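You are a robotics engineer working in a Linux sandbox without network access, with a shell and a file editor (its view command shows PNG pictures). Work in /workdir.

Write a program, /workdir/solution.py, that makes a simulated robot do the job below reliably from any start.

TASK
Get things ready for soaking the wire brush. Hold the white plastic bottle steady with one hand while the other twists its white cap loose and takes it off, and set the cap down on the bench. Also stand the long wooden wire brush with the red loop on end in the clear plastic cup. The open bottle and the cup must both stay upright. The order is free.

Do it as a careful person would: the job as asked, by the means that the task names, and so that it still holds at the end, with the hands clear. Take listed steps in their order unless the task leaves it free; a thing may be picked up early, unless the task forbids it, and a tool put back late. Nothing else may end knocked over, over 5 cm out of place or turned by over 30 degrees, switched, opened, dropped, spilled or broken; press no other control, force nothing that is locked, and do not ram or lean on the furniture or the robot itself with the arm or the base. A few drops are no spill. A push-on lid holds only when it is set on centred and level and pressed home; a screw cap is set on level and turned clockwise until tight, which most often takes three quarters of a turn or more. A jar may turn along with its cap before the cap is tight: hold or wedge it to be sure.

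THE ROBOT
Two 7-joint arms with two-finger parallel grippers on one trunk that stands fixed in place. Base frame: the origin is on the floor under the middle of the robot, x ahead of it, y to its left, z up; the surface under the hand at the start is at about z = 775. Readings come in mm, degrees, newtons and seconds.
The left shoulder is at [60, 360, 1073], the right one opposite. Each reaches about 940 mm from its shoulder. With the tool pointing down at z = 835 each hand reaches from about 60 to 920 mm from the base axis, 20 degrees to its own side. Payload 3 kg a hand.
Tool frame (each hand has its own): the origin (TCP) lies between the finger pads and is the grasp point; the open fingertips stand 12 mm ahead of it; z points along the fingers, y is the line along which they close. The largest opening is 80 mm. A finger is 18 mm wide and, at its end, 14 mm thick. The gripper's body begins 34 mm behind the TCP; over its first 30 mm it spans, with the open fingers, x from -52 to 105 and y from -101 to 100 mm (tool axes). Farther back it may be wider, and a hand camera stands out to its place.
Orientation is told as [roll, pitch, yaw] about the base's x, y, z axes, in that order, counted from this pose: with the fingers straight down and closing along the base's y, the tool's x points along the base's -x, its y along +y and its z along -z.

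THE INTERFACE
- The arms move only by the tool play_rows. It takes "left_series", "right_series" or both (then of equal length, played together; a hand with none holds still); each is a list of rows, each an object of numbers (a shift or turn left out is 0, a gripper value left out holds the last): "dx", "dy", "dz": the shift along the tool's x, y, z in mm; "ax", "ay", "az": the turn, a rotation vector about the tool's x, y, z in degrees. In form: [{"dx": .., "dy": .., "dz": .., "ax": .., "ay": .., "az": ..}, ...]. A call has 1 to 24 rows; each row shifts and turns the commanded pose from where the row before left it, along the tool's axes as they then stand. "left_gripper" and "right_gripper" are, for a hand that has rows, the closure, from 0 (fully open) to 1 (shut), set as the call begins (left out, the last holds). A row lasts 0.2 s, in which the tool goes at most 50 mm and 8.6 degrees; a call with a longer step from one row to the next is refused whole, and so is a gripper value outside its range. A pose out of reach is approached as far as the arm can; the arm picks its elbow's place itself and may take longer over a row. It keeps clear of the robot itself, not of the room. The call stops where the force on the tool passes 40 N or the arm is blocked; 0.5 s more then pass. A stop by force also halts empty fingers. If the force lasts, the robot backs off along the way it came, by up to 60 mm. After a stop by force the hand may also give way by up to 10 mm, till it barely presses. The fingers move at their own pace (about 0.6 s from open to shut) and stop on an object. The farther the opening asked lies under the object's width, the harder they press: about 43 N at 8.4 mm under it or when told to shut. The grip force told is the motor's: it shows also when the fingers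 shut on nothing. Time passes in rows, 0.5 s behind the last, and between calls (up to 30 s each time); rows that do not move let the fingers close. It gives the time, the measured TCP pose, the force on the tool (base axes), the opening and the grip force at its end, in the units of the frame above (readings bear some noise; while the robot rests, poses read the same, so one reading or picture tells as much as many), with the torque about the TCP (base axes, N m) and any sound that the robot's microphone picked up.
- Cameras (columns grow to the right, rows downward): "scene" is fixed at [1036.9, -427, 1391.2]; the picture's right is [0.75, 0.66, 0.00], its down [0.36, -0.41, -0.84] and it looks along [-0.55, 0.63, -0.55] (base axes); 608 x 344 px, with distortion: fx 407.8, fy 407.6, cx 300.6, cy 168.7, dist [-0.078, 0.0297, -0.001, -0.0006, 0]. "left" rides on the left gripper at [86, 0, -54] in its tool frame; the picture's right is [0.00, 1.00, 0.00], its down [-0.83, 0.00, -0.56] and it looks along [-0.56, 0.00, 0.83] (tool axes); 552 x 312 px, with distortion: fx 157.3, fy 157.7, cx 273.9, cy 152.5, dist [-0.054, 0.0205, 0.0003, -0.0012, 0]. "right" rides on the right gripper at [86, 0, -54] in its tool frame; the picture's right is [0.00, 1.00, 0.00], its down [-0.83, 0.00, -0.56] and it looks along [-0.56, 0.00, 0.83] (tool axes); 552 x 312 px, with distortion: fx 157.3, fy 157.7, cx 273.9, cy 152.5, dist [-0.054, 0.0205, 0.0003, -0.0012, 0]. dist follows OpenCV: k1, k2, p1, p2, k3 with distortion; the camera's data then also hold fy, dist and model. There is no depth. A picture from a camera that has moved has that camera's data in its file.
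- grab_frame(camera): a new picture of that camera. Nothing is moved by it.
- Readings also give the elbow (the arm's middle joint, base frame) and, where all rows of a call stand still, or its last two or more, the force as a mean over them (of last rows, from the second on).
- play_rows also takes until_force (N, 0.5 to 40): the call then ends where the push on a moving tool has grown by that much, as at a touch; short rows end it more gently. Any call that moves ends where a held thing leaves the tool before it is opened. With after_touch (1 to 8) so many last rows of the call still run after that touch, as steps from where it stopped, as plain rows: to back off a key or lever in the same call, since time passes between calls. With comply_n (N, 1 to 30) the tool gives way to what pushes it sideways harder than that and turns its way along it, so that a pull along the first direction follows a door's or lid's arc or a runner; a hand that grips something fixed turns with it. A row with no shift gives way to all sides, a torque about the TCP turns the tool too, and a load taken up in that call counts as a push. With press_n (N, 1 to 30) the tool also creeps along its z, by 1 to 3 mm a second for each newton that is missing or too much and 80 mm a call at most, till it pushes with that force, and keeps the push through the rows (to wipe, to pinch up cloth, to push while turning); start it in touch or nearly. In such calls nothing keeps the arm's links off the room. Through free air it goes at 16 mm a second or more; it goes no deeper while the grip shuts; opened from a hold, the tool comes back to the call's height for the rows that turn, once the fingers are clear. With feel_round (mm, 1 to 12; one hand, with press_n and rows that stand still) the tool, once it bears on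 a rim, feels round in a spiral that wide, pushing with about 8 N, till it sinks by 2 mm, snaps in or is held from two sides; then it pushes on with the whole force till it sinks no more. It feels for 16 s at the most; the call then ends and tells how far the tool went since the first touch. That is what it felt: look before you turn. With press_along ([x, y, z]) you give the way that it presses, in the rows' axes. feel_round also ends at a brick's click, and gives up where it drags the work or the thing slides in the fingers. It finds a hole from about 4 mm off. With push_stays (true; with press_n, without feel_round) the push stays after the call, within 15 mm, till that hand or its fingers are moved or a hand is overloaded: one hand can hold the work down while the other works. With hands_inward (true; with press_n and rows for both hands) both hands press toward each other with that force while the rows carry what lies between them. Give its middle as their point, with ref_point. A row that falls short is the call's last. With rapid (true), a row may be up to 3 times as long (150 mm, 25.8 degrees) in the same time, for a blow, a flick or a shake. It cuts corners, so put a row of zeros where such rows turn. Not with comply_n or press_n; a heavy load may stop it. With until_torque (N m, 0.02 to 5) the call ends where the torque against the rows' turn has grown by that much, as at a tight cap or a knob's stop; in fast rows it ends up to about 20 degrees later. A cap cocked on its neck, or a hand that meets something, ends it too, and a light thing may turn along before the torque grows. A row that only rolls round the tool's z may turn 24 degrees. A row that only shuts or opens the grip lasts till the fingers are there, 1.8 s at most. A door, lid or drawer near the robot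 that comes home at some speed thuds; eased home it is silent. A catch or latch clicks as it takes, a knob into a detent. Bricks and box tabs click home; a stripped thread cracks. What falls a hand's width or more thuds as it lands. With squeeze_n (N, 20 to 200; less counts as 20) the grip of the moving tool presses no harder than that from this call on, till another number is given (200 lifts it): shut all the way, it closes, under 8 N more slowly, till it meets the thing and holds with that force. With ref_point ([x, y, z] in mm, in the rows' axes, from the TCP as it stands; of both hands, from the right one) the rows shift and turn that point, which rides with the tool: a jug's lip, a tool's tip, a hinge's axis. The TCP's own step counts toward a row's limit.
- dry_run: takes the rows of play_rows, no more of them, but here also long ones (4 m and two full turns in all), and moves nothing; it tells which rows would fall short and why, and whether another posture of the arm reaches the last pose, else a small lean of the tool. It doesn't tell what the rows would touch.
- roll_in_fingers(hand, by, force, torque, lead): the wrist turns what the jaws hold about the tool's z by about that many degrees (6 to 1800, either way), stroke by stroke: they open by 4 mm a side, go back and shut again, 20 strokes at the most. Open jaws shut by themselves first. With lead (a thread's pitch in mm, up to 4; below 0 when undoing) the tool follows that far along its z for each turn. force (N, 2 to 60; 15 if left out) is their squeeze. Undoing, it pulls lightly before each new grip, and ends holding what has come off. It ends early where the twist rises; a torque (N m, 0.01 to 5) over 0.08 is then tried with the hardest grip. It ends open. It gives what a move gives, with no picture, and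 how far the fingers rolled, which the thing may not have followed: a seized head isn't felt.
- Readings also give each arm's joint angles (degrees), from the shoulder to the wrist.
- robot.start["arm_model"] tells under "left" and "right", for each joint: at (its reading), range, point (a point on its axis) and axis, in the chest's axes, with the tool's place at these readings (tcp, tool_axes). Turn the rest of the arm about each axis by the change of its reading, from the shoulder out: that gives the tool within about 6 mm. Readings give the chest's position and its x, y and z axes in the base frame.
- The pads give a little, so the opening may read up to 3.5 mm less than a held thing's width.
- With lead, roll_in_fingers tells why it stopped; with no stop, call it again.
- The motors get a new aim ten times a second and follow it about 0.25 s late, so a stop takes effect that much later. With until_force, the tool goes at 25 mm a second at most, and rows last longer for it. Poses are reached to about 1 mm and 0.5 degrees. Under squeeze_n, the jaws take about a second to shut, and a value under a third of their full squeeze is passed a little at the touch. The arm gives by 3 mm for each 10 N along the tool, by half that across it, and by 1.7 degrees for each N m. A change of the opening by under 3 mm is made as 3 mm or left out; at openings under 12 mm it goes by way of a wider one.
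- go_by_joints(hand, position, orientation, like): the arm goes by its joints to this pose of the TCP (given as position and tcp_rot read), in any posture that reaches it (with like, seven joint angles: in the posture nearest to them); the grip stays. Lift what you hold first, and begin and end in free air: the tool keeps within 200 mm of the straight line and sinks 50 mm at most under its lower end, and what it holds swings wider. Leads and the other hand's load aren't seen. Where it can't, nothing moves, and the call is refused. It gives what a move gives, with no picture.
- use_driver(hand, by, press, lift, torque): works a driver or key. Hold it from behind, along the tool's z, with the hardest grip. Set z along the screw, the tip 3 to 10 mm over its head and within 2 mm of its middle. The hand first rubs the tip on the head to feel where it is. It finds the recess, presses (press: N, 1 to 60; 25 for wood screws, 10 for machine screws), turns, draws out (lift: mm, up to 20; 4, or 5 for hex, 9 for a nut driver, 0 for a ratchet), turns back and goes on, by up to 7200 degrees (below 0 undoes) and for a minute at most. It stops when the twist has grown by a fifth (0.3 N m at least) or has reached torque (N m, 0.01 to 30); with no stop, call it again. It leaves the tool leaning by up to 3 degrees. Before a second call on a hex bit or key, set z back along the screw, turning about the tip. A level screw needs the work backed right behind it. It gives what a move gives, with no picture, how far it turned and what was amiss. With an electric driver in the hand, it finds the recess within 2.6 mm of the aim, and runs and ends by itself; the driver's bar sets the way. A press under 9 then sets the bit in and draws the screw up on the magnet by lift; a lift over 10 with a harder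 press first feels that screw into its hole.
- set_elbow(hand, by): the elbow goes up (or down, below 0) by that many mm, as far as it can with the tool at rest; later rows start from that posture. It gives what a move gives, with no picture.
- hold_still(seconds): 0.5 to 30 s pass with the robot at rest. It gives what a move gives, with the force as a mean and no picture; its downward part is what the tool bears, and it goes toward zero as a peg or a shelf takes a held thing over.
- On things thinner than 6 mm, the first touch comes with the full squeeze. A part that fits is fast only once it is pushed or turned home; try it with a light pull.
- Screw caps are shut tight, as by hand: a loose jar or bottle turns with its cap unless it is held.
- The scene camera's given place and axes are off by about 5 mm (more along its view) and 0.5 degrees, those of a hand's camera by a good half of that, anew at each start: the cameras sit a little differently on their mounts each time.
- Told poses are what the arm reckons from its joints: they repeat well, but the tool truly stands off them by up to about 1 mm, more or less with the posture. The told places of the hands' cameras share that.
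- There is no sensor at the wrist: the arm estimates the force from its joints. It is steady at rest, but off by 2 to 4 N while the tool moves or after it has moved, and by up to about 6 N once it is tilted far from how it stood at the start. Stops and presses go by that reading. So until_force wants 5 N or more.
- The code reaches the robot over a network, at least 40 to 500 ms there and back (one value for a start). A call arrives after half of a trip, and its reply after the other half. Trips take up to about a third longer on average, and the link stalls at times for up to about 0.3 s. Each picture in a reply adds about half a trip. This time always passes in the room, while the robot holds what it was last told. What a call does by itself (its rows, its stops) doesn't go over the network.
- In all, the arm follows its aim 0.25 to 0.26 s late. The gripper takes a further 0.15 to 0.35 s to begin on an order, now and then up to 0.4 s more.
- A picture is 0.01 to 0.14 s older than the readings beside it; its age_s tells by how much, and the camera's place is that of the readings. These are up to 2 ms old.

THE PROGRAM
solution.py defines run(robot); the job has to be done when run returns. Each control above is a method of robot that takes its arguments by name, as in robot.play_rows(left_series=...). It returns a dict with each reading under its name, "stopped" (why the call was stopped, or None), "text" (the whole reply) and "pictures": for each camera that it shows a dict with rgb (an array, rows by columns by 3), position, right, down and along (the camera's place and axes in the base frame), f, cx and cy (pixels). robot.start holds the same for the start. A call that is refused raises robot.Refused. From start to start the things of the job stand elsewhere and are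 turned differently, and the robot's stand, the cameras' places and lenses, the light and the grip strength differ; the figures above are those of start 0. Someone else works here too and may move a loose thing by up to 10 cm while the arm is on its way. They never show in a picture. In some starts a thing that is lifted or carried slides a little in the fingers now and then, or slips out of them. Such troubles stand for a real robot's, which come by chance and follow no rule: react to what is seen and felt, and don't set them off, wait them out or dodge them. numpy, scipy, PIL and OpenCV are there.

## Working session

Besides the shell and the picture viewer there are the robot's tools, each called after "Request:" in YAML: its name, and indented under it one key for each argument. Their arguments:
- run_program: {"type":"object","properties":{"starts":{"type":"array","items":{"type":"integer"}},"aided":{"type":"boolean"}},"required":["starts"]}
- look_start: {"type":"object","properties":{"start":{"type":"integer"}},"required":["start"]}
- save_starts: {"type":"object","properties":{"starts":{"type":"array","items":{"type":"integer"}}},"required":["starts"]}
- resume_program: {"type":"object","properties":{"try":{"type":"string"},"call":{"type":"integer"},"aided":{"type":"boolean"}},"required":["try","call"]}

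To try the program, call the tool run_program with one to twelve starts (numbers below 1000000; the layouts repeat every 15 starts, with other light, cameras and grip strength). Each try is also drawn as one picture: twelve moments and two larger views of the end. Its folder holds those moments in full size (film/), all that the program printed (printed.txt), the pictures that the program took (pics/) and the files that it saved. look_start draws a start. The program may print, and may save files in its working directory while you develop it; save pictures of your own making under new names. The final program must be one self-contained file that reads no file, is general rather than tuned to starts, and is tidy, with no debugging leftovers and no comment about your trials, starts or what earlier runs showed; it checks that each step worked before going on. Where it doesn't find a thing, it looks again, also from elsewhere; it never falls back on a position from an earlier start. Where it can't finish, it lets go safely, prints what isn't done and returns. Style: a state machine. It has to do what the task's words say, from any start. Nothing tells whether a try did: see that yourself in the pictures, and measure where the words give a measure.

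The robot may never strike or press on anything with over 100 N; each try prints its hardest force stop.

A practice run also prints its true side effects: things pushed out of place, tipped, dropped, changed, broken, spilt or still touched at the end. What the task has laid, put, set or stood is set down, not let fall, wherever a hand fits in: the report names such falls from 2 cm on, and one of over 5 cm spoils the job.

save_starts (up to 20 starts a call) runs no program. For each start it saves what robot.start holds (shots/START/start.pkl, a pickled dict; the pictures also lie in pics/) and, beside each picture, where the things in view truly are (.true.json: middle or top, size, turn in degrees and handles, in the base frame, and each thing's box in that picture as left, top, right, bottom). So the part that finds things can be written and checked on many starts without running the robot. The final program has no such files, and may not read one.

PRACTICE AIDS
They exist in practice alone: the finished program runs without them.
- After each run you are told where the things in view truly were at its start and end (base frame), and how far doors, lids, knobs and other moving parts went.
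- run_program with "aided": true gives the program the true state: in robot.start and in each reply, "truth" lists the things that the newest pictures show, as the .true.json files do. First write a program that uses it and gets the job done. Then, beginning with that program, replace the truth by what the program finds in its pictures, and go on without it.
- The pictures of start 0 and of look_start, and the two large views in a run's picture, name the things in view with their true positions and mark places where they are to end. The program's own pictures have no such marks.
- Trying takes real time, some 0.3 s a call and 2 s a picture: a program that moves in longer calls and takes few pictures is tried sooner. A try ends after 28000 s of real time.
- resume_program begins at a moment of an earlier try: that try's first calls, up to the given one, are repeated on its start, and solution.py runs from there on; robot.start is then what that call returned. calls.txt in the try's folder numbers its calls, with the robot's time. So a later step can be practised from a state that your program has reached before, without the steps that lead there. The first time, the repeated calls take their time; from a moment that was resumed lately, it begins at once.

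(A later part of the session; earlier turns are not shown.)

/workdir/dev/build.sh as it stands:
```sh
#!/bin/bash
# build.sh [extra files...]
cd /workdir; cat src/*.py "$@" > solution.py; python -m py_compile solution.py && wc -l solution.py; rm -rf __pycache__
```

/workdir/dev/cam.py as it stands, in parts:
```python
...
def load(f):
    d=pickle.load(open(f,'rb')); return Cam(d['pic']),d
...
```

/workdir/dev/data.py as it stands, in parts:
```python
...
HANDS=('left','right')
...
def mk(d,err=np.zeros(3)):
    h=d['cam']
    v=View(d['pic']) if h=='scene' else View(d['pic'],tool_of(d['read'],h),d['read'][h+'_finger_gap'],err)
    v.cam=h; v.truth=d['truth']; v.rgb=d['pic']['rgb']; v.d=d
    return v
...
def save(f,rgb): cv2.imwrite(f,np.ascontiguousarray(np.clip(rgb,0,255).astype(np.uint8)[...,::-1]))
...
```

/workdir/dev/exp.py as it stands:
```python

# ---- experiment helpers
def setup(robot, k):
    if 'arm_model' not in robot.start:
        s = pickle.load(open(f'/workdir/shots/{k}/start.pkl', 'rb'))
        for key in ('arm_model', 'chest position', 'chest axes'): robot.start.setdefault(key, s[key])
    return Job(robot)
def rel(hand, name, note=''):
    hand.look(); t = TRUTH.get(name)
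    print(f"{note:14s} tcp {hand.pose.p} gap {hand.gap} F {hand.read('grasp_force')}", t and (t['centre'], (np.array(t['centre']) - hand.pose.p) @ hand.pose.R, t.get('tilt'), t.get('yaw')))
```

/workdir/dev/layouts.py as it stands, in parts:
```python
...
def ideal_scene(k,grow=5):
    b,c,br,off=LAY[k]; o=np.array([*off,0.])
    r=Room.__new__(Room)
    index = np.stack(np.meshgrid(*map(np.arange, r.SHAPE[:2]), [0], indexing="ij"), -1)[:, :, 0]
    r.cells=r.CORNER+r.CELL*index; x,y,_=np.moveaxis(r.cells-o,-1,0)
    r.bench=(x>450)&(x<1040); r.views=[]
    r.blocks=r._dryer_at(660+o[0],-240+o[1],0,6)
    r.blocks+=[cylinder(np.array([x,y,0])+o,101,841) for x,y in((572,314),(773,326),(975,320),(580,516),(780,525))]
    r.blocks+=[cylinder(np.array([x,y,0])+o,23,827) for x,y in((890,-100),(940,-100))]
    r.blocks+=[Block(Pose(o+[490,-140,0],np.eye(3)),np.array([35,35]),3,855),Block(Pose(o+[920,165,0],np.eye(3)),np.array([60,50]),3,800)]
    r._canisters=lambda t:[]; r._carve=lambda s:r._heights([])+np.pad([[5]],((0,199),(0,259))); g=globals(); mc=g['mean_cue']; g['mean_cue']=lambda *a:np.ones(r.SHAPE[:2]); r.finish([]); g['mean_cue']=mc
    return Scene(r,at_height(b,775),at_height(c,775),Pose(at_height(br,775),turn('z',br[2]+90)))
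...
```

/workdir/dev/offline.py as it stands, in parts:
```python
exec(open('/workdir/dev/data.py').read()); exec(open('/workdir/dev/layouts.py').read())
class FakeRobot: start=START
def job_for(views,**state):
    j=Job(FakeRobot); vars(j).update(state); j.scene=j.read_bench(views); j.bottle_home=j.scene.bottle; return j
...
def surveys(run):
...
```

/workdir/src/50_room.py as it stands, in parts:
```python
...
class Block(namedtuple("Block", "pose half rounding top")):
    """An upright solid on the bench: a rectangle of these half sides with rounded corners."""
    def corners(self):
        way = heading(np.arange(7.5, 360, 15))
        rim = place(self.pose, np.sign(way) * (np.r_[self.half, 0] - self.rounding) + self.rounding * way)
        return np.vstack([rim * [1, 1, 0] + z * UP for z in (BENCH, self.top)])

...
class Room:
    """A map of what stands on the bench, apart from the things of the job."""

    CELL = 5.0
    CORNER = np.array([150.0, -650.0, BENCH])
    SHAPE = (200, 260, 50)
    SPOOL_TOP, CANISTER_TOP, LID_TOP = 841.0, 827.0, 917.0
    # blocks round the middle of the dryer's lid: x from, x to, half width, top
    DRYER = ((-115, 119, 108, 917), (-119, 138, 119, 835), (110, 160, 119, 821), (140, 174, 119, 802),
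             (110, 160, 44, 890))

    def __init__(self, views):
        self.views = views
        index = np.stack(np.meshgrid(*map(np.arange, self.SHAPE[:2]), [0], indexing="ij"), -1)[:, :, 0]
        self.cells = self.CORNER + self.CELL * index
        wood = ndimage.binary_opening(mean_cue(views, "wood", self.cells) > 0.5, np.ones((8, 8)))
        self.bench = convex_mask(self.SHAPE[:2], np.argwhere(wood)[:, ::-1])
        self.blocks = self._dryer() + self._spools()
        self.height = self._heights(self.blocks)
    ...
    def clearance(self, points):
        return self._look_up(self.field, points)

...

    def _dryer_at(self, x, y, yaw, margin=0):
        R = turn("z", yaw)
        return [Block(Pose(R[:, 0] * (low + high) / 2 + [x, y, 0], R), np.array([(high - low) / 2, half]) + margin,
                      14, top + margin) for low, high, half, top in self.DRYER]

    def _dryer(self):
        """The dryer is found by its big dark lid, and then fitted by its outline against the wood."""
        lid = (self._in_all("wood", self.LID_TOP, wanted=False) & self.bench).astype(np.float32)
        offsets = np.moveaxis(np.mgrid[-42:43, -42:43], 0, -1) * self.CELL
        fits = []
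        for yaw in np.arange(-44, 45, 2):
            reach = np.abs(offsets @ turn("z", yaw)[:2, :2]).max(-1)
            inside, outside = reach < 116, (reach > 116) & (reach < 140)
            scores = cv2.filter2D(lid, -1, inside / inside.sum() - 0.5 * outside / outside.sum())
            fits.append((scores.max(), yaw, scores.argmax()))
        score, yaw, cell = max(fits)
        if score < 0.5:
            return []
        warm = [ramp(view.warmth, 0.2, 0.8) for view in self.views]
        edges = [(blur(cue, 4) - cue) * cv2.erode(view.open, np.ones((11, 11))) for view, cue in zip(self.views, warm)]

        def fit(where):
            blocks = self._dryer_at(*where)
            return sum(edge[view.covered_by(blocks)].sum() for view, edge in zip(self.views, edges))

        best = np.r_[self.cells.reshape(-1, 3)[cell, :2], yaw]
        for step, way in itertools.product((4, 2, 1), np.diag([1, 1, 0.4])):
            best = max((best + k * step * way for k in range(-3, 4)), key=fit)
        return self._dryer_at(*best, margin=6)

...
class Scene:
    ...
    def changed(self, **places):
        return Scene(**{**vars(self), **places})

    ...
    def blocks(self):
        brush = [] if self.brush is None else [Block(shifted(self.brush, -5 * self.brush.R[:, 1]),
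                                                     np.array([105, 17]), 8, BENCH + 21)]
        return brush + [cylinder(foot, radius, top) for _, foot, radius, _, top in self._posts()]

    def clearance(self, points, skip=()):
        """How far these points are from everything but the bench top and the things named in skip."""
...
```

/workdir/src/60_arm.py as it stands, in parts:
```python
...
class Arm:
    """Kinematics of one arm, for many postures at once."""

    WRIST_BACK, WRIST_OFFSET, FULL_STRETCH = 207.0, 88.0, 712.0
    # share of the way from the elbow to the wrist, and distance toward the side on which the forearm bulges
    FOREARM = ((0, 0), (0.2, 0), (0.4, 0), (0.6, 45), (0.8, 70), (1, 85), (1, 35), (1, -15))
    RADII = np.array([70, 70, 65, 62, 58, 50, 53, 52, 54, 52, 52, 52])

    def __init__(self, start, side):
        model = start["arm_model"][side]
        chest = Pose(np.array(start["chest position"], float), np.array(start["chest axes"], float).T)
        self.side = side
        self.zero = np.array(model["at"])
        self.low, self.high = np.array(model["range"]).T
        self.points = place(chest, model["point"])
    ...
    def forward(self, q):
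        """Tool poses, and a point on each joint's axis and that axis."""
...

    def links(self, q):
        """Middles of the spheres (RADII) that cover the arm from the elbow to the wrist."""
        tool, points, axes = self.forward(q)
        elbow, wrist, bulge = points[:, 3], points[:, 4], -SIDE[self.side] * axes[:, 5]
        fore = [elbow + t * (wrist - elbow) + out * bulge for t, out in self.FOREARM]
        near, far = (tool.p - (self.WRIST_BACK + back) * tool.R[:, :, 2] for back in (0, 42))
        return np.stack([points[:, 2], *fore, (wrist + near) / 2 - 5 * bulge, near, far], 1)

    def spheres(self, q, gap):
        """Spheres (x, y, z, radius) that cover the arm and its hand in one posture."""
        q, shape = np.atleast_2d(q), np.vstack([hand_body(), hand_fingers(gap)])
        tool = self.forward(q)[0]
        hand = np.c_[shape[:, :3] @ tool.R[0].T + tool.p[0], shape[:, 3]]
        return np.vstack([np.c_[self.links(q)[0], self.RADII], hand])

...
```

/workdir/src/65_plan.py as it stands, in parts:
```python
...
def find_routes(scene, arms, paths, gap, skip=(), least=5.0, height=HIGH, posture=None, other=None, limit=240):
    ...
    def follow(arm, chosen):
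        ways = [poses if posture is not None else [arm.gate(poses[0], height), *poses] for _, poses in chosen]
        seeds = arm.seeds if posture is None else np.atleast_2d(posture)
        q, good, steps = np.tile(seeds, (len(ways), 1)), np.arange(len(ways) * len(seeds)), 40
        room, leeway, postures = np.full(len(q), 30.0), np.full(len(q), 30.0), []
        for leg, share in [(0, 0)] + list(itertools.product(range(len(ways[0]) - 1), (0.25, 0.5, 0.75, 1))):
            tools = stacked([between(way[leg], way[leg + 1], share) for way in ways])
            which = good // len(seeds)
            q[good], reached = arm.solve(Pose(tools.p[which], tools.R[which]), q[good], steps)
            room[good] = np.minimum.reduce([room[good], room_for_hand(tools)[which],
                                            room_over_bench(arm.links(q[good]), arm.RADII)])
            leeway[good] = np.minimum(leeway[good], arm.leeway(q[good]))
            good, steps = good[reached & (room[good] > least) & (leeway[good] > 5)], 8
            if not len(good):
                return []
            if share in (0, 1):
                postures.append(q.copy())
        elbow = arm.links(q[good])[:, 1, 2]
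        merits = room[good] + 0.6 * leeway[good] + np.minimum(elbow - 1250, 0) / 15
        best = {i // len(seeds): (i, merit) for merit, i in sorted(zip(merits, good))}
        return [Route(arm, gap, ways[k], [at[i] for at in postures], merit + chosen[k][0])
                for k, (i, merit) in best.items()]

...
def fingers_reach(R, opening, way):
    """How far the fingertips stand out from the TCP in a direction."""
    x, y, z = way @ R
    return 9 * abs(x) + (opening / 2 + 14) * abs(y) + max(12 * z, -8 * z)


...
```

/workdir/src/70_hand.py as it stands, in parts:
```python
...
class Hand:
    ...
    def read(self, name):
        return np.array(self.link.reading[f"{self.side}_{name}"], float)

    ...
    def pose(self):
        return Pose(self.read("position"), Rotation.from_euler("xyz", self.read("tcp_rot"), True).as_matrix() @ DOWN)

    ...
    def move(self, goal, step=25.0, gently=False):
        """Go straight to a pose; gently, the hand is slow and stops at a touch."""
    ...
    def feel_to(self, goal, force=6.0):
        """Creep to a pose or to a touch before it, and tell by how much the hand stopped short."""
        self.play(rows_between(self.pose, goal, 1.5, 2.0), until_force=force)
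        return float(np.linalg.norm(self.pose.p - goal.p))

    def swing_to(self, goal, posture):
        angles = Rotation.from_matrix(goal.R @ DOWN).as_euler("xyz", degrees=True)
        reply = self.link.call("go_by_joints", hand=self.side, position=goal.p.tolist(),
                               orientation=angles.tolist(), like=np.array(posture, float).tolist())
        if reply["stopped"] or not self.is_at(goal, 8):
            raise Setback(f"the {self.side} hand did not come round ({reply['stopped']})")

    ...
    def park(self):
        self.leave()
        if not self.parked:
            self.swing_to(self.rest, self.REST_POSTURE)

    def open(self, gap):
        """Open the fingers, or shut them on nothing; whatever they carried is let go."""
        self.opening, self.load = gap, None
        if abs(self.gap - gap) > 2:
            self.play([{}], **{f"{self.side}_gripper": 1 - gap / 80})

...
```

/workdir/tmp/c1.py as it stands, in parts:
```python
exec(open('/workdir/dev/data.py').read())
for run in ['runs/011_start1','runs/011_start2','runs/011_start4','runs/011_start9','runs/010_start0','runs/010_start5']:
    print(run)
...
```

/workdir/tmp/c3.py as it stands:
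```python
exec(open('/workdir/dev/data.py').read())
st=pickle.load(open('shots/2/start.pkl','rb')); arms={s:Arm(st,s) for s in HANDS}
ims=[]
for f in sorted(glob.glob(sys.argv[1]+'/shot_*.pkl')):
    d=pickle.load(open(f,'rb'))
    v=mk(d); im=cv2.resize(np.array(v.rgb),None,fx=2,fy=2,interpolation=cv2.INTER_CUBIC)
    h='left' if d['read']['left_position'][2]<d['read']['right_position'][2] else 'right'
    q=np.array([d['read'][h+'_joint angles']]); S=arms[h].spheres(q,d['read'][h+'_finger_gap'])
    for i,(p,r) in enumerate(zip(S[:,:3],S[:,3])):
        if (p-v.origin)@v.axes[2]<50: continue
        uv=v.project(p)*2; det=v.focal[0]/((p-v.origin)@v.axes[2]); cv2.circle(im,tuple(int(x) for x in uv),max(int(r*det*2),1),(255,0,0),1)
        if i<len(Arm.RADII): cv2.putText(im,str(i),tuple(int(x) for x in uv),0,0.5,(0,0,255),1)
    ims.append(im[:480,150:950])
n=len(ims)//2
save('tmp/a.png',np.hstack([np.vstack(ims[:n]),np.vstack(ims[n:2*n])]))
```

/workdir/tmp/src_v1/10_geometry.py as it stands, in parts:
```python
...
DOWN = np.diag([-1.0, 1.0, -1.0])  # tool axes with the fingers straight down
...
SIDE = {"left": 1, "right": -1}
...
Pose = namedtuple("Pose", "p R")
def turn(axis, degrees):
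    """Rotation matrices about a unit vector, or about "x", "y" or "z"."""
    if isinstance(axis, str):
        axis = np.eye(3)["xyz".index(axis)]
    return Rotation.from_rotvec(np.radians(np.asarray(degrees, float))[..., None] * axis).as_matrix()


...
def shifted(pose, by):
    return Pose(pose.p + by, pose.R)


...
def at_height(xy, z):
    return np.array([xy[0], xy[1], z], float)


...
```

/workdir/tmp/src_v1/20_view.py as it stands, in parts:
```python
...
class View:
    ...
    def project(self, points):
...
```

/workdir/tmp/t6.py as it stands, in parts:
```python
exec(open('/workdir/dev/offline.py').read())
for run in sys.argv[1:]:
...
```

View /workdir/tmp/a.png

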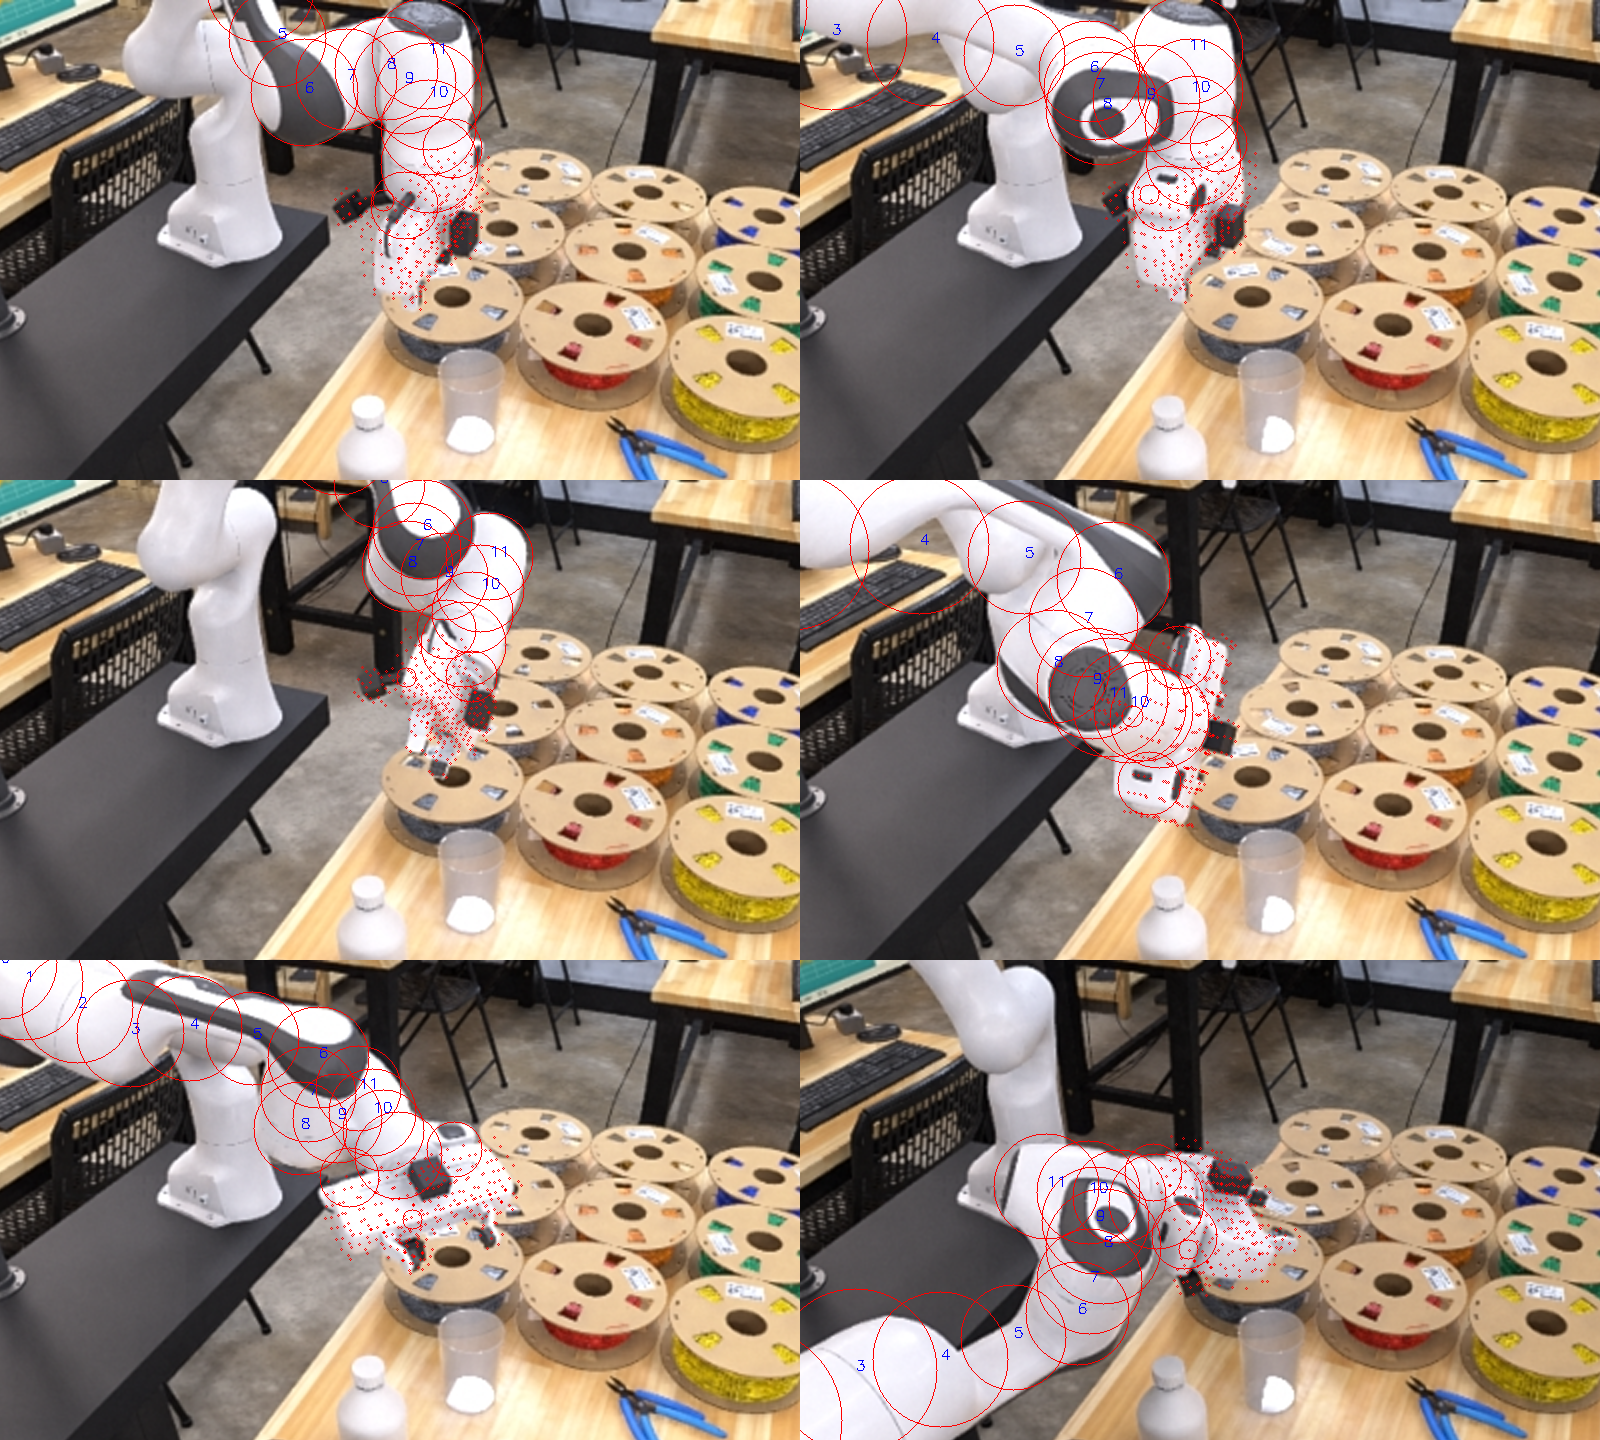

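Request:
resume_program:
  try: "011_start2"
  call: 200
  aided: true

```text
start 2: the program ran to its end; ended at 381 s after 2 calls; force stops 0; side effects: dryer lid is still touched; picture: runs/018_start2/film.png
truly, at the start (base frame, mm): isopropyl bottle middle [557.0, -117.0, 854.0], turned -131.0 degrees; brass brush middle [847.0, -133.0, 786.0], turned -88.0 degrees; rinse cup middle [618.0, 29.0, 830.0], turned -61.0 degrees; isopropyl bottle cap middle [557.0, -117.0, 928.0], turned -131.0 degrees; filament dryer lid middle [620.0, -340.0, 888.0], turned to -0.0 degrees (shut 0.0, open 100.0); red filament spool middle [723.0, 226.0, 808.0], turned -12.0 degrees; grey filament spool middle [522.0, 214.0, 808.0], turned -10.0 degrees; filament dryer plug middle [440.0, -240.0, 830.0], turned -6.0 degrees; silver filament spool middle [530.0, 416.0, 808.0], turned -57.0 degrees; orange filament spool middle [733.0, 427.0, 808.0], turned -71.0 degrees; filament dryer middle [635.0, -340.0, 808.0], turned 90.0 degrees; filament dryer cord middle [440.0, -387.0, 790.0]
truly, at the end (base frame, mm): isopropyl bottle middle [558.0, -84.0, 854.0], turned -131.0 degrees; brass brush middle [849.0, -111.0, 786.0], turned -102.0 degrees; rinse cup middle [618.0, 29.0, 830.0], turned -61.0 degrees; spent desiccant canister middle [840.0, -200.0, 801.0], turned 70.0 degrees; isopropyl bottle cap middle [720.0, -45.0, 783.0], turned 115.0 degrees; filament dryer start button middle [768.0, -241.0, 819.0], slid to -0.0 (shut 0.0, open 4.0); spent desiccant canister middle [890.0, -200.0, 801.0], turned 70.0 degrees; flush cutters handle middle [855.0, 33.0, 780.0], turned to -0.0 degrees (shut 0.0, open 19.0); flush cutters handle middle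 [826.0, 52.0, 780.0], turned to -0.0 degrees (shut 0.0, open 19.0); flush cutters middle [868.0, 86.0, 780.0], turned 57.0 degrees; flush cutters middle [839.0, 105.0, 780.0], turned 57.0 degrees; filament dryer middle [634.0, -340.0, 808.0], turned 90.0 degrees; filament dryer lid middle [619.0, -340.0, 888.0], turned to -0.0 degrees (shut 0.0, open 100.0); red filament spool middle [723.0, 226.0, 808.0], turned -12.0 degrees; yellow filament spool middle [928.0, 224.0, 808.0], turned -39.0 degrees; grey filament spool middle [522.0, 214.0, 808.0], turned -10.0 degrees
truly, parts that move: filament dryer lid turns from 0 (shut) to 100 (open) degrees: -0 at the start, -0 to -0 on the way, -0 at the end; winder take up turntable turns from 0 (shut) to 360 (open) degrees: -0 at the start, -0 to -0 on the way, -0 at the end; flush cutters handle turns from 0 (shut) to 19 (open) degrees: -0 at the start, -0 to -0 on the way, -0 at the end; flush cutters handle turns from 0 (shut) to 19 (open) degrees: -0 at the start, -0 to -0 on the way, -0 at the end; filament dryer start button slides from 0 (shut) to 4 (open) mm: -0 at the start, -0 to -0 on the way, -0 at the end; flush cutters handle turns from 0 (shut) to 19 (open) degrees: -0 at the start, -0 to -0 on the way, -0 at the end
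ht_position: [786.0, -131.1, 795.8]
right_tcp_rot: [-13.0, 9.8, 75.6]
right_contact_force: [1.1, 1.6, 1.2]
right_moment: [0.14, 0.24, 0.08]
right_finger_gap: 0.0
right_grasp_force: 24.8
right_joint angles: [35.3, 59.1, -21.3, 74.0, 3.5, 44.5, -54.5]
right_elbow: [330.9, -205.0, 1169.0]
right joints allow a turn about the tool's z of: [190.0, -170.0]
chest position: [0.2, 0.0, 1073.0]
chest axes: [[1.0, 0.0, -0.0001], [0.0, 1.0, 0.0001], [0.0001, -0.0001, 1.0]]
stopped in row 4 (right hand): the force on the tool changed by as much as was asked; the commanded pose now lies on the row's line, as
```

```bash
cd /workdir; cat > tmp/c2.py <<'E'
exec(open('/workdir/dev/offline.py').read())
sc=ideal_scene(2).changed(bottle=np.array([558,-84,775.]),brush=None,cap=np.array([720,-45,775.]))
st=pickle.load(open('shots/2/start.pkl','rb')); arms={s:Arm(st,s) for s in HANDS}
j=job_for(surveys('runs/011_start2')[2],cap_off=True)
print([(b.pose.p,b.half,b.top) for b in j.scene.room.blocks[:2]], [(b.pose.p,b.half,b.top) for b in sc.room.blocks[:2]])
S=arms['right'].spheres(np.array([35.3, 59.1, -21.3, 74.0, 3.5, 44.5, -54.5]),0)
for s in (sc,j.scene):
    g=s.room.clearance(S[:,:3])-S[:,3]; i=np.argsort(g)[:4]; print(i,g[i],S[i])
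v=mk(pickle.load(open('runs/018_start2/shot_001_scene.pkl','rb'))); w=mk(pickle.load(open('runs/018_start2/shot_002_left.pkl','rb')))
ims=[]
for v in (v,w):
    im=cv2.resize(np.array(v.rgb),None,fx=2,fy=2,interpolation=cv2.INTER_CUBIC)
    for p in S[:12]:
        uv=v.project(p[:3])*2; det=v.focal[0]/((p[:3]-v.origin)@v.axes[2])
        if det>0: cv2.circle(im,tuple(int(x) for x in uv),max(int(p[3]*det*2),1),(255,0,0),1)
    for b in sc.room.blocks[:5]:
        c=b.corners(); cv2.polylines(im,[np.int32(v.project(c[len(c)//2:])*2)],True,(0,255,0),1)
    ims.append(np.pad(im,((0,0),(0,1216-im.shape[1]),(0,0))))
save('tmp/a.png',np.vstack(ims))
E
OMP_NUM_THREADS=1 python tmp/c2.py
```

```text
[(array([ 611., -339.,    0.]), array([123., 114.]), 923), (array([ 618.5, -339. ,    0. ]), array([134.5, 125. ]), 841)] [(array([ 612., -340.,    0.]), array([123., 114.]), 923), (array([ 619.5, -340. ,    0. ]), array([134.5, 125. ]), 841)]
[261 260 259 252] [13.6 15.2 16.9 17.5] [[ 739.2 -218.8  857.2    0. ]
 [ 736.4 -215.3  872.6    0. ]
 [ 733.5 -211.8  887.9    0. ]
 [ 742.9 -204.4  854.7    0. ]]
[261 260 259 252] [13.6 14.9 16.4 17. ] [[ 739.2 -218.8  857.2    0. ]
 [ 736.4 -215.3  872.6    0. ]
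 [ 733.5 -211.8  887.9    0. ]
 [ 742.9 -204.4  854.7    0. ]]
```

View /workdir/tmp/a.png

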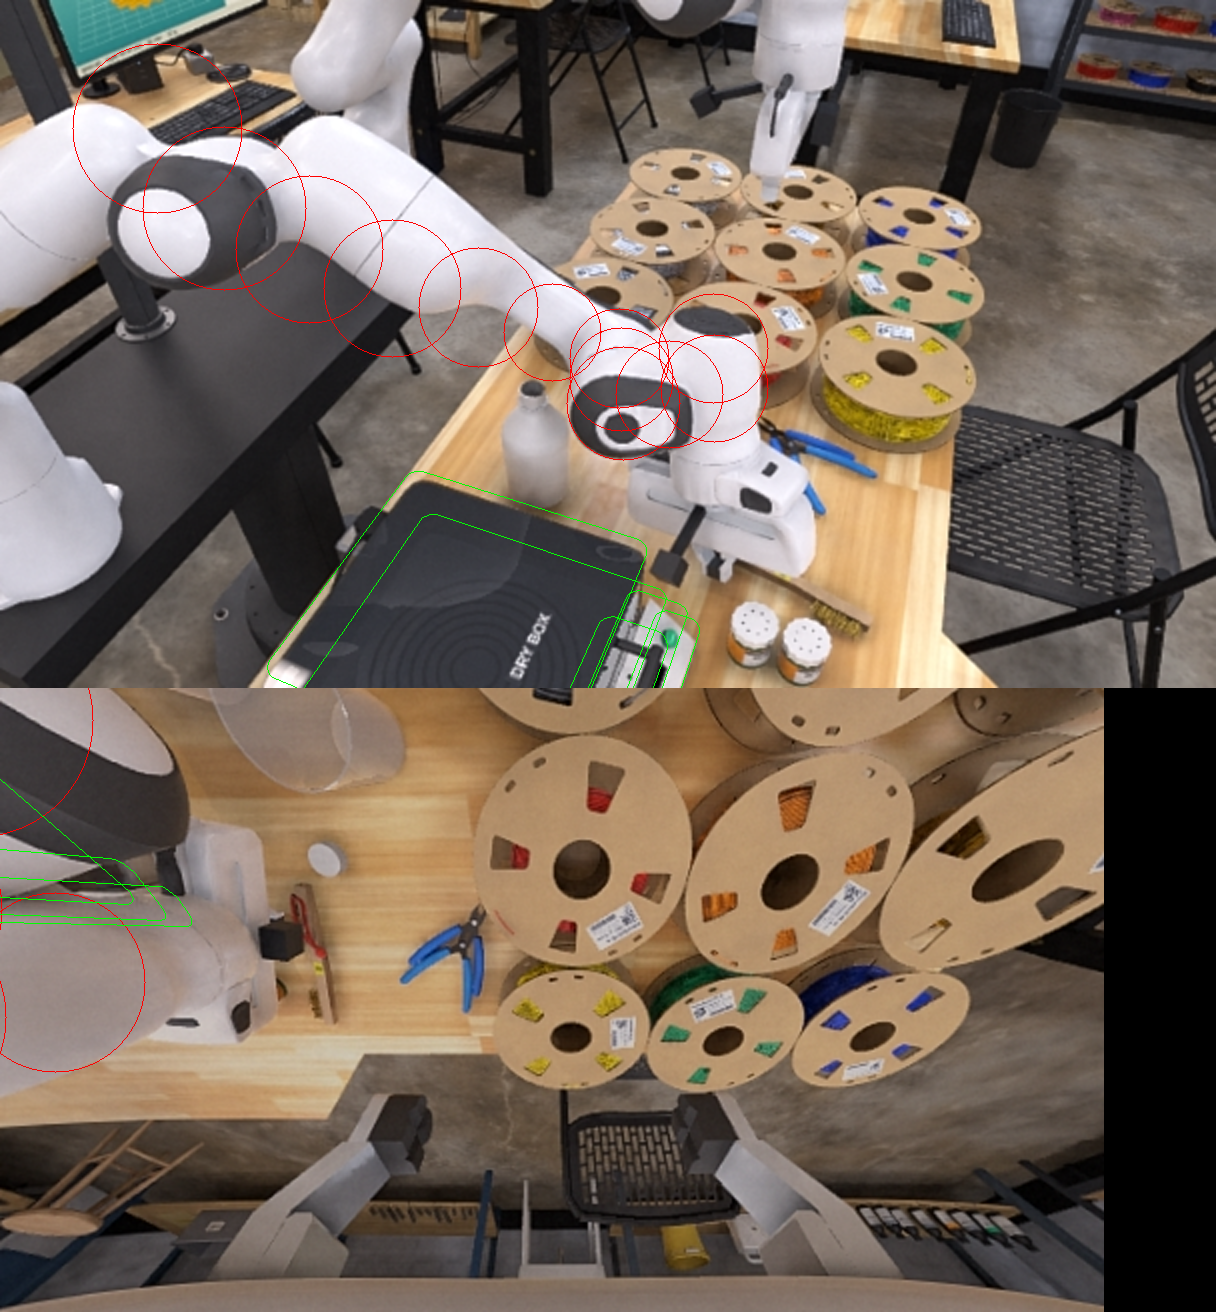

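```bash
cd /workdir; python - <<'E'
import pickle,glob,json
T={}
for f in sorted(glob.glob('runs/011_start2/shot_*.pkl'))[:12]:
    T.update(pickle.load(open(f,'rb'))['truth'])
for k,t in T.items():
    if 'spool' in k and 'grey' not in k: continue
    print(k,t['centre'],t.get('size'),t.get('yaw'),t.get('foot_top_z'))
E
```

```text
isopropyl bottle [557.0, -117.0, 854.0] [76.0, 76.0, 158.0] -131.0 [775.0, 933.0]
brass brush [847.0, -133.0, 786.0] [41.0, 208.0, 22.0] -88.0 [775.0, 796.0]
rinse cup [618.0, 29.0, 830.0] [80.0, 78.0, 110.0] -61.0 [775.0, 885.0]
isopropyl bottle cap [557.0, -117.0, 928.0] [34.0, 34.0, 16.0] -131.0 [920.0, 936.0]
filament dryer lid [620.0, -340.0, 888.0] None None None
grey filament spool [522.0, 214.0, 808.0] [200.0, 200.0, 66.0] -10.0 [775.0, 841.0]
filament dryer plug [440.0, -240.0, 830.0] [28.0, 32.0, 26.0] -6.0 [817.0, 843.0]
filament dryer [635.0, -340.0, 808.0] [250.0, 311.0, 66.0] 90.0 [775.0, 841.0]
filament dryer cord [440.0, -387.0, 790.0] None None None
winder take up turntable [550.0, -634.0, 800.0] None None None
flush cutters handle [855.0, 33.0, 780.0] None None None
flush cutters [868.0, 86.0, 780.0] [61.0, 122.0, 10.0] 57.0 [775.0, 785.0]
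filament dryer start button [768.0, -242.0, 819.0] None None None
spent desiccant canister [890.0, -200.0, 801.0] [45.0, 45.0, 52.0] 70.0 [775.0, 827.0]
filament dryer heat dial [773.0, -375.0, 824.0] None None None
filament dryer power switch [780.0, -434.0, 822.0] None None None
```

```bash
cd /workdir; cat > tmp/e1.py <<'E'
def run(robot):
    job = setup(robot, 2); L, R = job.hands['left'], job.hands['right']
    R.park(); L.park(); L.open(0); R.open(0)
    def probe(h, p, Rm, way, span=40):
        way = np.array(way, float) / np.linalg.norm(way); a = Pose(np.array(p, float), Rm)
        h.move(a, step=12, gently=True)
        short = h.feel_to(shifted(a, span * way), 5)
        tip = h.pose.p + fingers_reach(Rm, 0, way) * way
        print('probe', way.round(1), 'tcp', h.pose.p, 'rel', tip - [610, -340, 0], 'short', round(short, 1))
        h.move(a, step=8)
    Rm = turn('z', -90) @ turn('y', -40) @ DOWN
    Rm = Rm if (Rm[:, 0][1] > 0) else Rm @ turn('z', 180)
    L.swing_to(Pose(np.array([700, -170, 1050.]), Rm), (40, 40, 0, 90, 0, 60, 0)); print(Rm)
    for z in (912, 900, 885, 865, 850):
        probe(L, (700, -185, z), Rm, (0, -1, 0))
    L.move(Pose(np.array([700, -170, 1050.]), Rm)); L.park()
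    R.swing_to(Pose(np.array([700, -300, 1050.]), DOWN), (20, 20, 0, 100, 0, 60, 0))
    for xy in ((620, -340), (700, -260), (722, -238), (740, -238), (722, -212), (760, -340)):
        R.move(Pose(at_height(xy, 960), DOWN)); probe(R, (*xy, 955), DOWN, (0, 0, -1), 52)
    R.move(Pose(np.array([775, -250, 960.]), DOWN))
    Rm = turn('z', 180) @ DOWN
    R.swing_to(Pose(np.array([760, -250, 1000.]), Rm), (20, 40, 0, 80, 0, 60, -150))
    R.move(Pose(np.array([775, -250, 960.]), Rm))
    for z in (920, 905, 895):
        probe(R, (775, -250, z), Rm, (-1, 0, 0), 45)
    R.move(Pose(np.array([775, -250, 1000.]), Rm))
E
dev/build.sh dev/hook.py dev/exp.py tmp/e1.py
```

```text
1724 solution.py
```

Request:
run_program:
  starts: [2]
  aided: true

```text
start 2: the program ran to its end; ended at 169 s after 62 calls; force stops 0; side effects: none; picture: runs/019_start2/film.png
truly, at the start (base frame, mm): isopropyl bottle middle [557.0, -117.0, 854.0], turned -131.0 degrees; brass brush middle [847.0, -133.0, 786.0], turned -88.0 degrees; rinse cup middle [618.0, 29.0, 830.0], turned -61.0 degrees; isopropyl bottle cap middle [557.0, -117.0, 928.0], turned -131.0 degrees; filament dryer lid middle [620.0, -340.0, 888.0], turned to -0.0 degrees (shut 0.0, open 100.0); red filament spool middle [723.0, 226.0, 808.0], turned -12.0 degrees; grey filament spool middle [522.0, 214.0, 808.0], turned -10.0 degrees; filament dryer plug middle [440.0, -240.0, 830.0], turned -6.0 degrees; silver filament spool middle [530.0, 416.0, 808.0], turned -57.0 degrees; orange filament spool middle [733.0, 427.0, 808.0], turned -71.0 degrees; filament dryer middle [635.0, -340.0, 808.0], turned 90.0 degrees; filament dryer cord middle [440.0, -387.0, 790.0]
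truly, at the end (base frame, mm): isopropyl bottle middle [557.0, -117.0, 854.0], turned -131.0 degrees; brass brush middle [847.0, -133.0, 786.0], turned -88.0 degrees; rinse cup middle [618.0, 29.0, 830.0], turned -61.0 degrees; filament dryer start button middle [768.0, -242.0, 819.0], slid to -0.0 (shut 0.0, open 4.0); filament dryer lid middle [620.0, -340.0, 888.0], turned to -0.0 degrees (shut 0.0, open 100.0); spent desiccant canister middle [840.0, -200.0, 801.0], turned 70.0 degrees; filament dryer heat dial middle [773.0, -375.0, 824.0], turned to 0.0 degrees (shut 0.0, open 120.0); spent desiccant canister middle [890.0, -200.0, 801.0], turned 70.0 degrees; filament dryer power switch middle [780.0, -434.0, 822.0], turned to -0.0 degrees (shut 0.0, open 44.0); filament dryer middle [635.0, -340.0, 808.0], turned 90.0 degrees; isopropyl bottle cap middle [557.0, -117.0, 928.0], turned -131.0 degrees; untrimmed phone stand middle [870.0, -420.0, 815.0], turned 90.0 degrees; flush cutters handle middle [855.0, 33.0, 780.0], turned to -0.0 degrees (shut 0.0, open 19.0); filament dryer plug middle [440.0, -240.0, 830.0], turned -6.0 degrees; flush cutters handle middle [826.0, 52.0, 780.0], turned to -0.0 degrees (shut 0.0, open 19.0); silver filament spool middle [530.0, 416.0, 808.0], turned -57.0 degrees
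truly, parts that move: filament dryer lid turns from 0 (shut) to 100 (open) degrees: -0 at the start, -0 to -0 on the way, -0 at the end; winder take up turntable turns from 0 (shut) to 360 (open) degrees: -0 at the start, -0 to -0 on the way, -0 at the end; filament dryer start button slides from 0 (shut) to 4 (open) mm: -0 at the start, -0 to -0 on the way, -0 at the end; flush cutters handle turns from 0 (shut) to 19 (open) degrees: -0 at the start, -0 to -0 on the way, -0 at the end; flush cutters handle turns from 0 (shut) to 19 (open) degrees: -0 at the start, -0 to -0 on the way, -0 at the end; filament dryer heat dial turns from 0 (shut) to 120 (open) degrees: 0 at the start, 0 to 0 on the way, 0 at the end; filament dryer power switch turns from 0 (shut) to 44 (open) degrees: -0 at the start, -0 to -0 on the way, -0 at the end
[[-0.   1.   0. ]
 [ 0.8  0.  -0.6]
 [-0.6  0.  -0.8]]
probe [ 0. -1.  0.] tcp [ 700.1 -203.5  911.5] rel [ 90.1 121.9 911.5] short 21.5
probe [ 0. -1.  0.] tcp [ 700.3 -203.4  899.9] rel [ 90.3 122.  899.9] short 21.6
probe [ 0. -1.  0.] tcp [ 700.8 -203.3  883.9] rel [ 90.8 122.1 883.9] short 21.7
probe [ 0. -1.  0.] tcp [ 700.1 -203.1  863.7] rel [ 90.1 122.3 863.7] short 21.9
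probe [ 0. -1.  0.] tcp [ 701.  -203.2  849.5] rel [ 91.  122.2 849.5] short 21.8
probe [ 0.  0. -1.] tcp [ 620.4 -339.6  921.6] rel [ 10.4   0.4 909.6] short 18.6
probe [ 0.  0. -1.] tcp [ 700.1 -260.2  921.5] rel [ 90.1  79.8 909.5] short 18.5
probe [ 0.  0. -1.] tcp [ 723.  -238.   921.5] rel [113.  102.  909.5] short 18.5
probe [ 0.  0. -1.] tcp [ 740.5 -238.   921.5] rel [130.5 102.  909.5] short 18.5
probe [ 0.  0. -1.] tcp [ 722.3 -212.2  921.4] rel [112.3 127.8 909.4] short 18.4
probe [ 0.  0. -1.] tcp [ 760.8 -339.4  904.4] rel [150.8   0.6 892.4] short 1.7
probe [-1.  0.  0.] tcp [ 745.2 -250.   920.1] rel [126.2  90.  920.1] short 15.2
probe [-1.  0.  0.] tcp [ 745.3 -250.1  905.2] rel [126.3  89.9 905.2] short 15.3
probe [-1.  0.  0.] tcp [ 746.2 -250.2  895.4] rel [127.2  89.8 895.4] short 16.2
```

```bash
cd /workdir; python - <<'E'
def sub(p, old, new, count=1):
    s=open(p).read(); assert old in s, (p, old); open(p,'w').write(s.replace(old,new,count))
p='src/50_room.py'
sub(p,'''    # blocks round the middle of the dryer's lid: x from, x to, half width, top
    DRYER = ((-115, 119, 108, 917), (-119, 138, 119, 835), (110, 160, 119, 821), (140, 174, 119, 802),
             (110, 160, 44, 890))
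''','''    # blocks round the middle of the dryer's lid (x from, x to, half width, top): its looks, and what to keep out of
    DRYER_LOOKS = ((-115, 119, 108, 917), (-119, 138, 119, 835), (110, 160, 119, 821), (140, 174, 119, 802),
                   (110, 160, 44, 890))
    DRYER_BULK = ((-129, 130, 126, 917), (110, 183, 127, 841), (110, 164, 48, 895))
''')
sub(p,'''    def _dryer_at(self, x, y, yaw, margin=0):
        R = turn("z", yaw)
        return [Block(Pose(R[:, 0] * (low + high) / 2 + [x, y, 0], R), np.array([(high - low) / 2, half]) + margin,
                      14, top + margin) for low, high, half, top in self.DRYER]
''','''    @staticmethod
    def _blocks_at(sizes, rounding, x, y, yaw):
        R = turn("z", yaw)
        return [Block(Pose(R[:, 0] * (low + high) / 2 + [x, y, 0], R), np.array([(high - low) / 2, half]), rounding, top)
                for low, high, half, top in sizes]
''')
sub(p,"blocks = self._dryer_at(*where)","blocks = self._blocks_at(self.DRYER_LOOKS, 14, *where)")
sub(p,"return self._dryer_at(*best, margin=6)","return self._blocks_at(self.DRYER_BULK, 3, *best)")
sub('dev/layouts.py',"r._dryer_at(660+o[0],-240+o[1],0,6)","r._blocks_at(r.DRYER_BULK,3,660+o[0],-240+o[1],0)")
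p='src/60_arm.py'
s=open(p).read()
old=s[s.index("    def links(self, q):"):s.index("    def spheres(self, q, gap):")]
new='''    def links(self, q):
        """Middles of the spheres (RADII) that cover the arm from the elbow to the wrist."""
        tool, points, axes = self.forward(q)
        elbow, wrist = points[:, 3], points[:, 4]
        inward, bulge = SIDE[self.side] * axes[:, 4], -SIDE[self.side] * axes[:, 5]
        fore = [wrist + back * inward + out * bulge for back, out in self.FOREARM]
        near, far = (tool.p - (self.WRIST_BACK + back) * tool.R[:, :, 2] for back in (0, 42))
        return np.stack([elbow, points[:, 2], *fore, (wrist + near) / 2 - 5 * bulge, near, far], 1)

'''
sub(p,old,new)
sub(p,'''    # share of the way from the elbow to the wrist, and distance toward the side on which the forearm bulges
    FOREARM = ((0, 0), (0.2, 0), (0.4, 0), (0.6, 45), (0.8, 70), (1, 85), (1, 35), (1, -15))
    RADII = np.array([70, 70, 65, 62, 58, 50, 53, 52, 54, 52, 52, 52])''','''    # distances from the wrist toward the elbow, and toward the side on which the forearm bulges
    FOREARM = ((340, 0), (270, 0), (205, 12), (140, 55), (70, 78), (0, 85), (0, 35), (0, -15))
    RADII = np.array([85, 70, 72, 66, 64, 50, 48, 53, 52, 54, 52, 52, 52])''')
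sub('src/65_plan.py',"elbow = arm.links(q[good])[:, 1, 2]","elbow = arm.links(q[good])[:, 0, 2]")
E
python tmp/c3.py runs/017_start2; sed -i 's/S\[:12\]/S[:13]/' tmp/c2.py; cp tmp/a.png tmp/b.png; OMP_NUM_THREADS=1 python tmp/c2.py; python - <<'E'
import cv2,numpy as np
a=cv2.imread('/workdir/tmp/a.png')[:688]; b=cv2.imread('/workdir/tmp/b.png')[960:]
cv2.imwrite('/workdir/tmp/a.png',np.vstack([a,cv2.resize(b,(1216,365))]))
E
```

```text
[(array([ 609.5, -339. ,    0. ]), array([129.5, 126. ]), 917), (array([ 755.5, -339. ,    0. ]), array([ 36.5, 127. ]), 841)] [(array([ 610.5, -340. ,    0. ]), array([129.5, 126. ]), 917), (array([ 756.5, -340. ,    0. ]), array([ 36.5, 127. ]), 841)]
[262 261 260 257] [0.1 0.2 2.5 6.4] [[ 739.2 -218.8  857.2    0. ]
 [ 736.4 -215.3  872.6    0. ]
 [ 733.5 -211.8  887.9    0. ]
 [ 745.9 -214.5  890.8    0. ]]
[261 262 260 257] [0.3 0.9 1.9 7.1] [[ 736.4 -215.3  872.6    0. ]
 [ 739.2 -218.8  857.2    0. ]
 [ 733.5 -211.8  887.9    0. ]
 [ 745.9 -214.5  890.8    0. ]]
```

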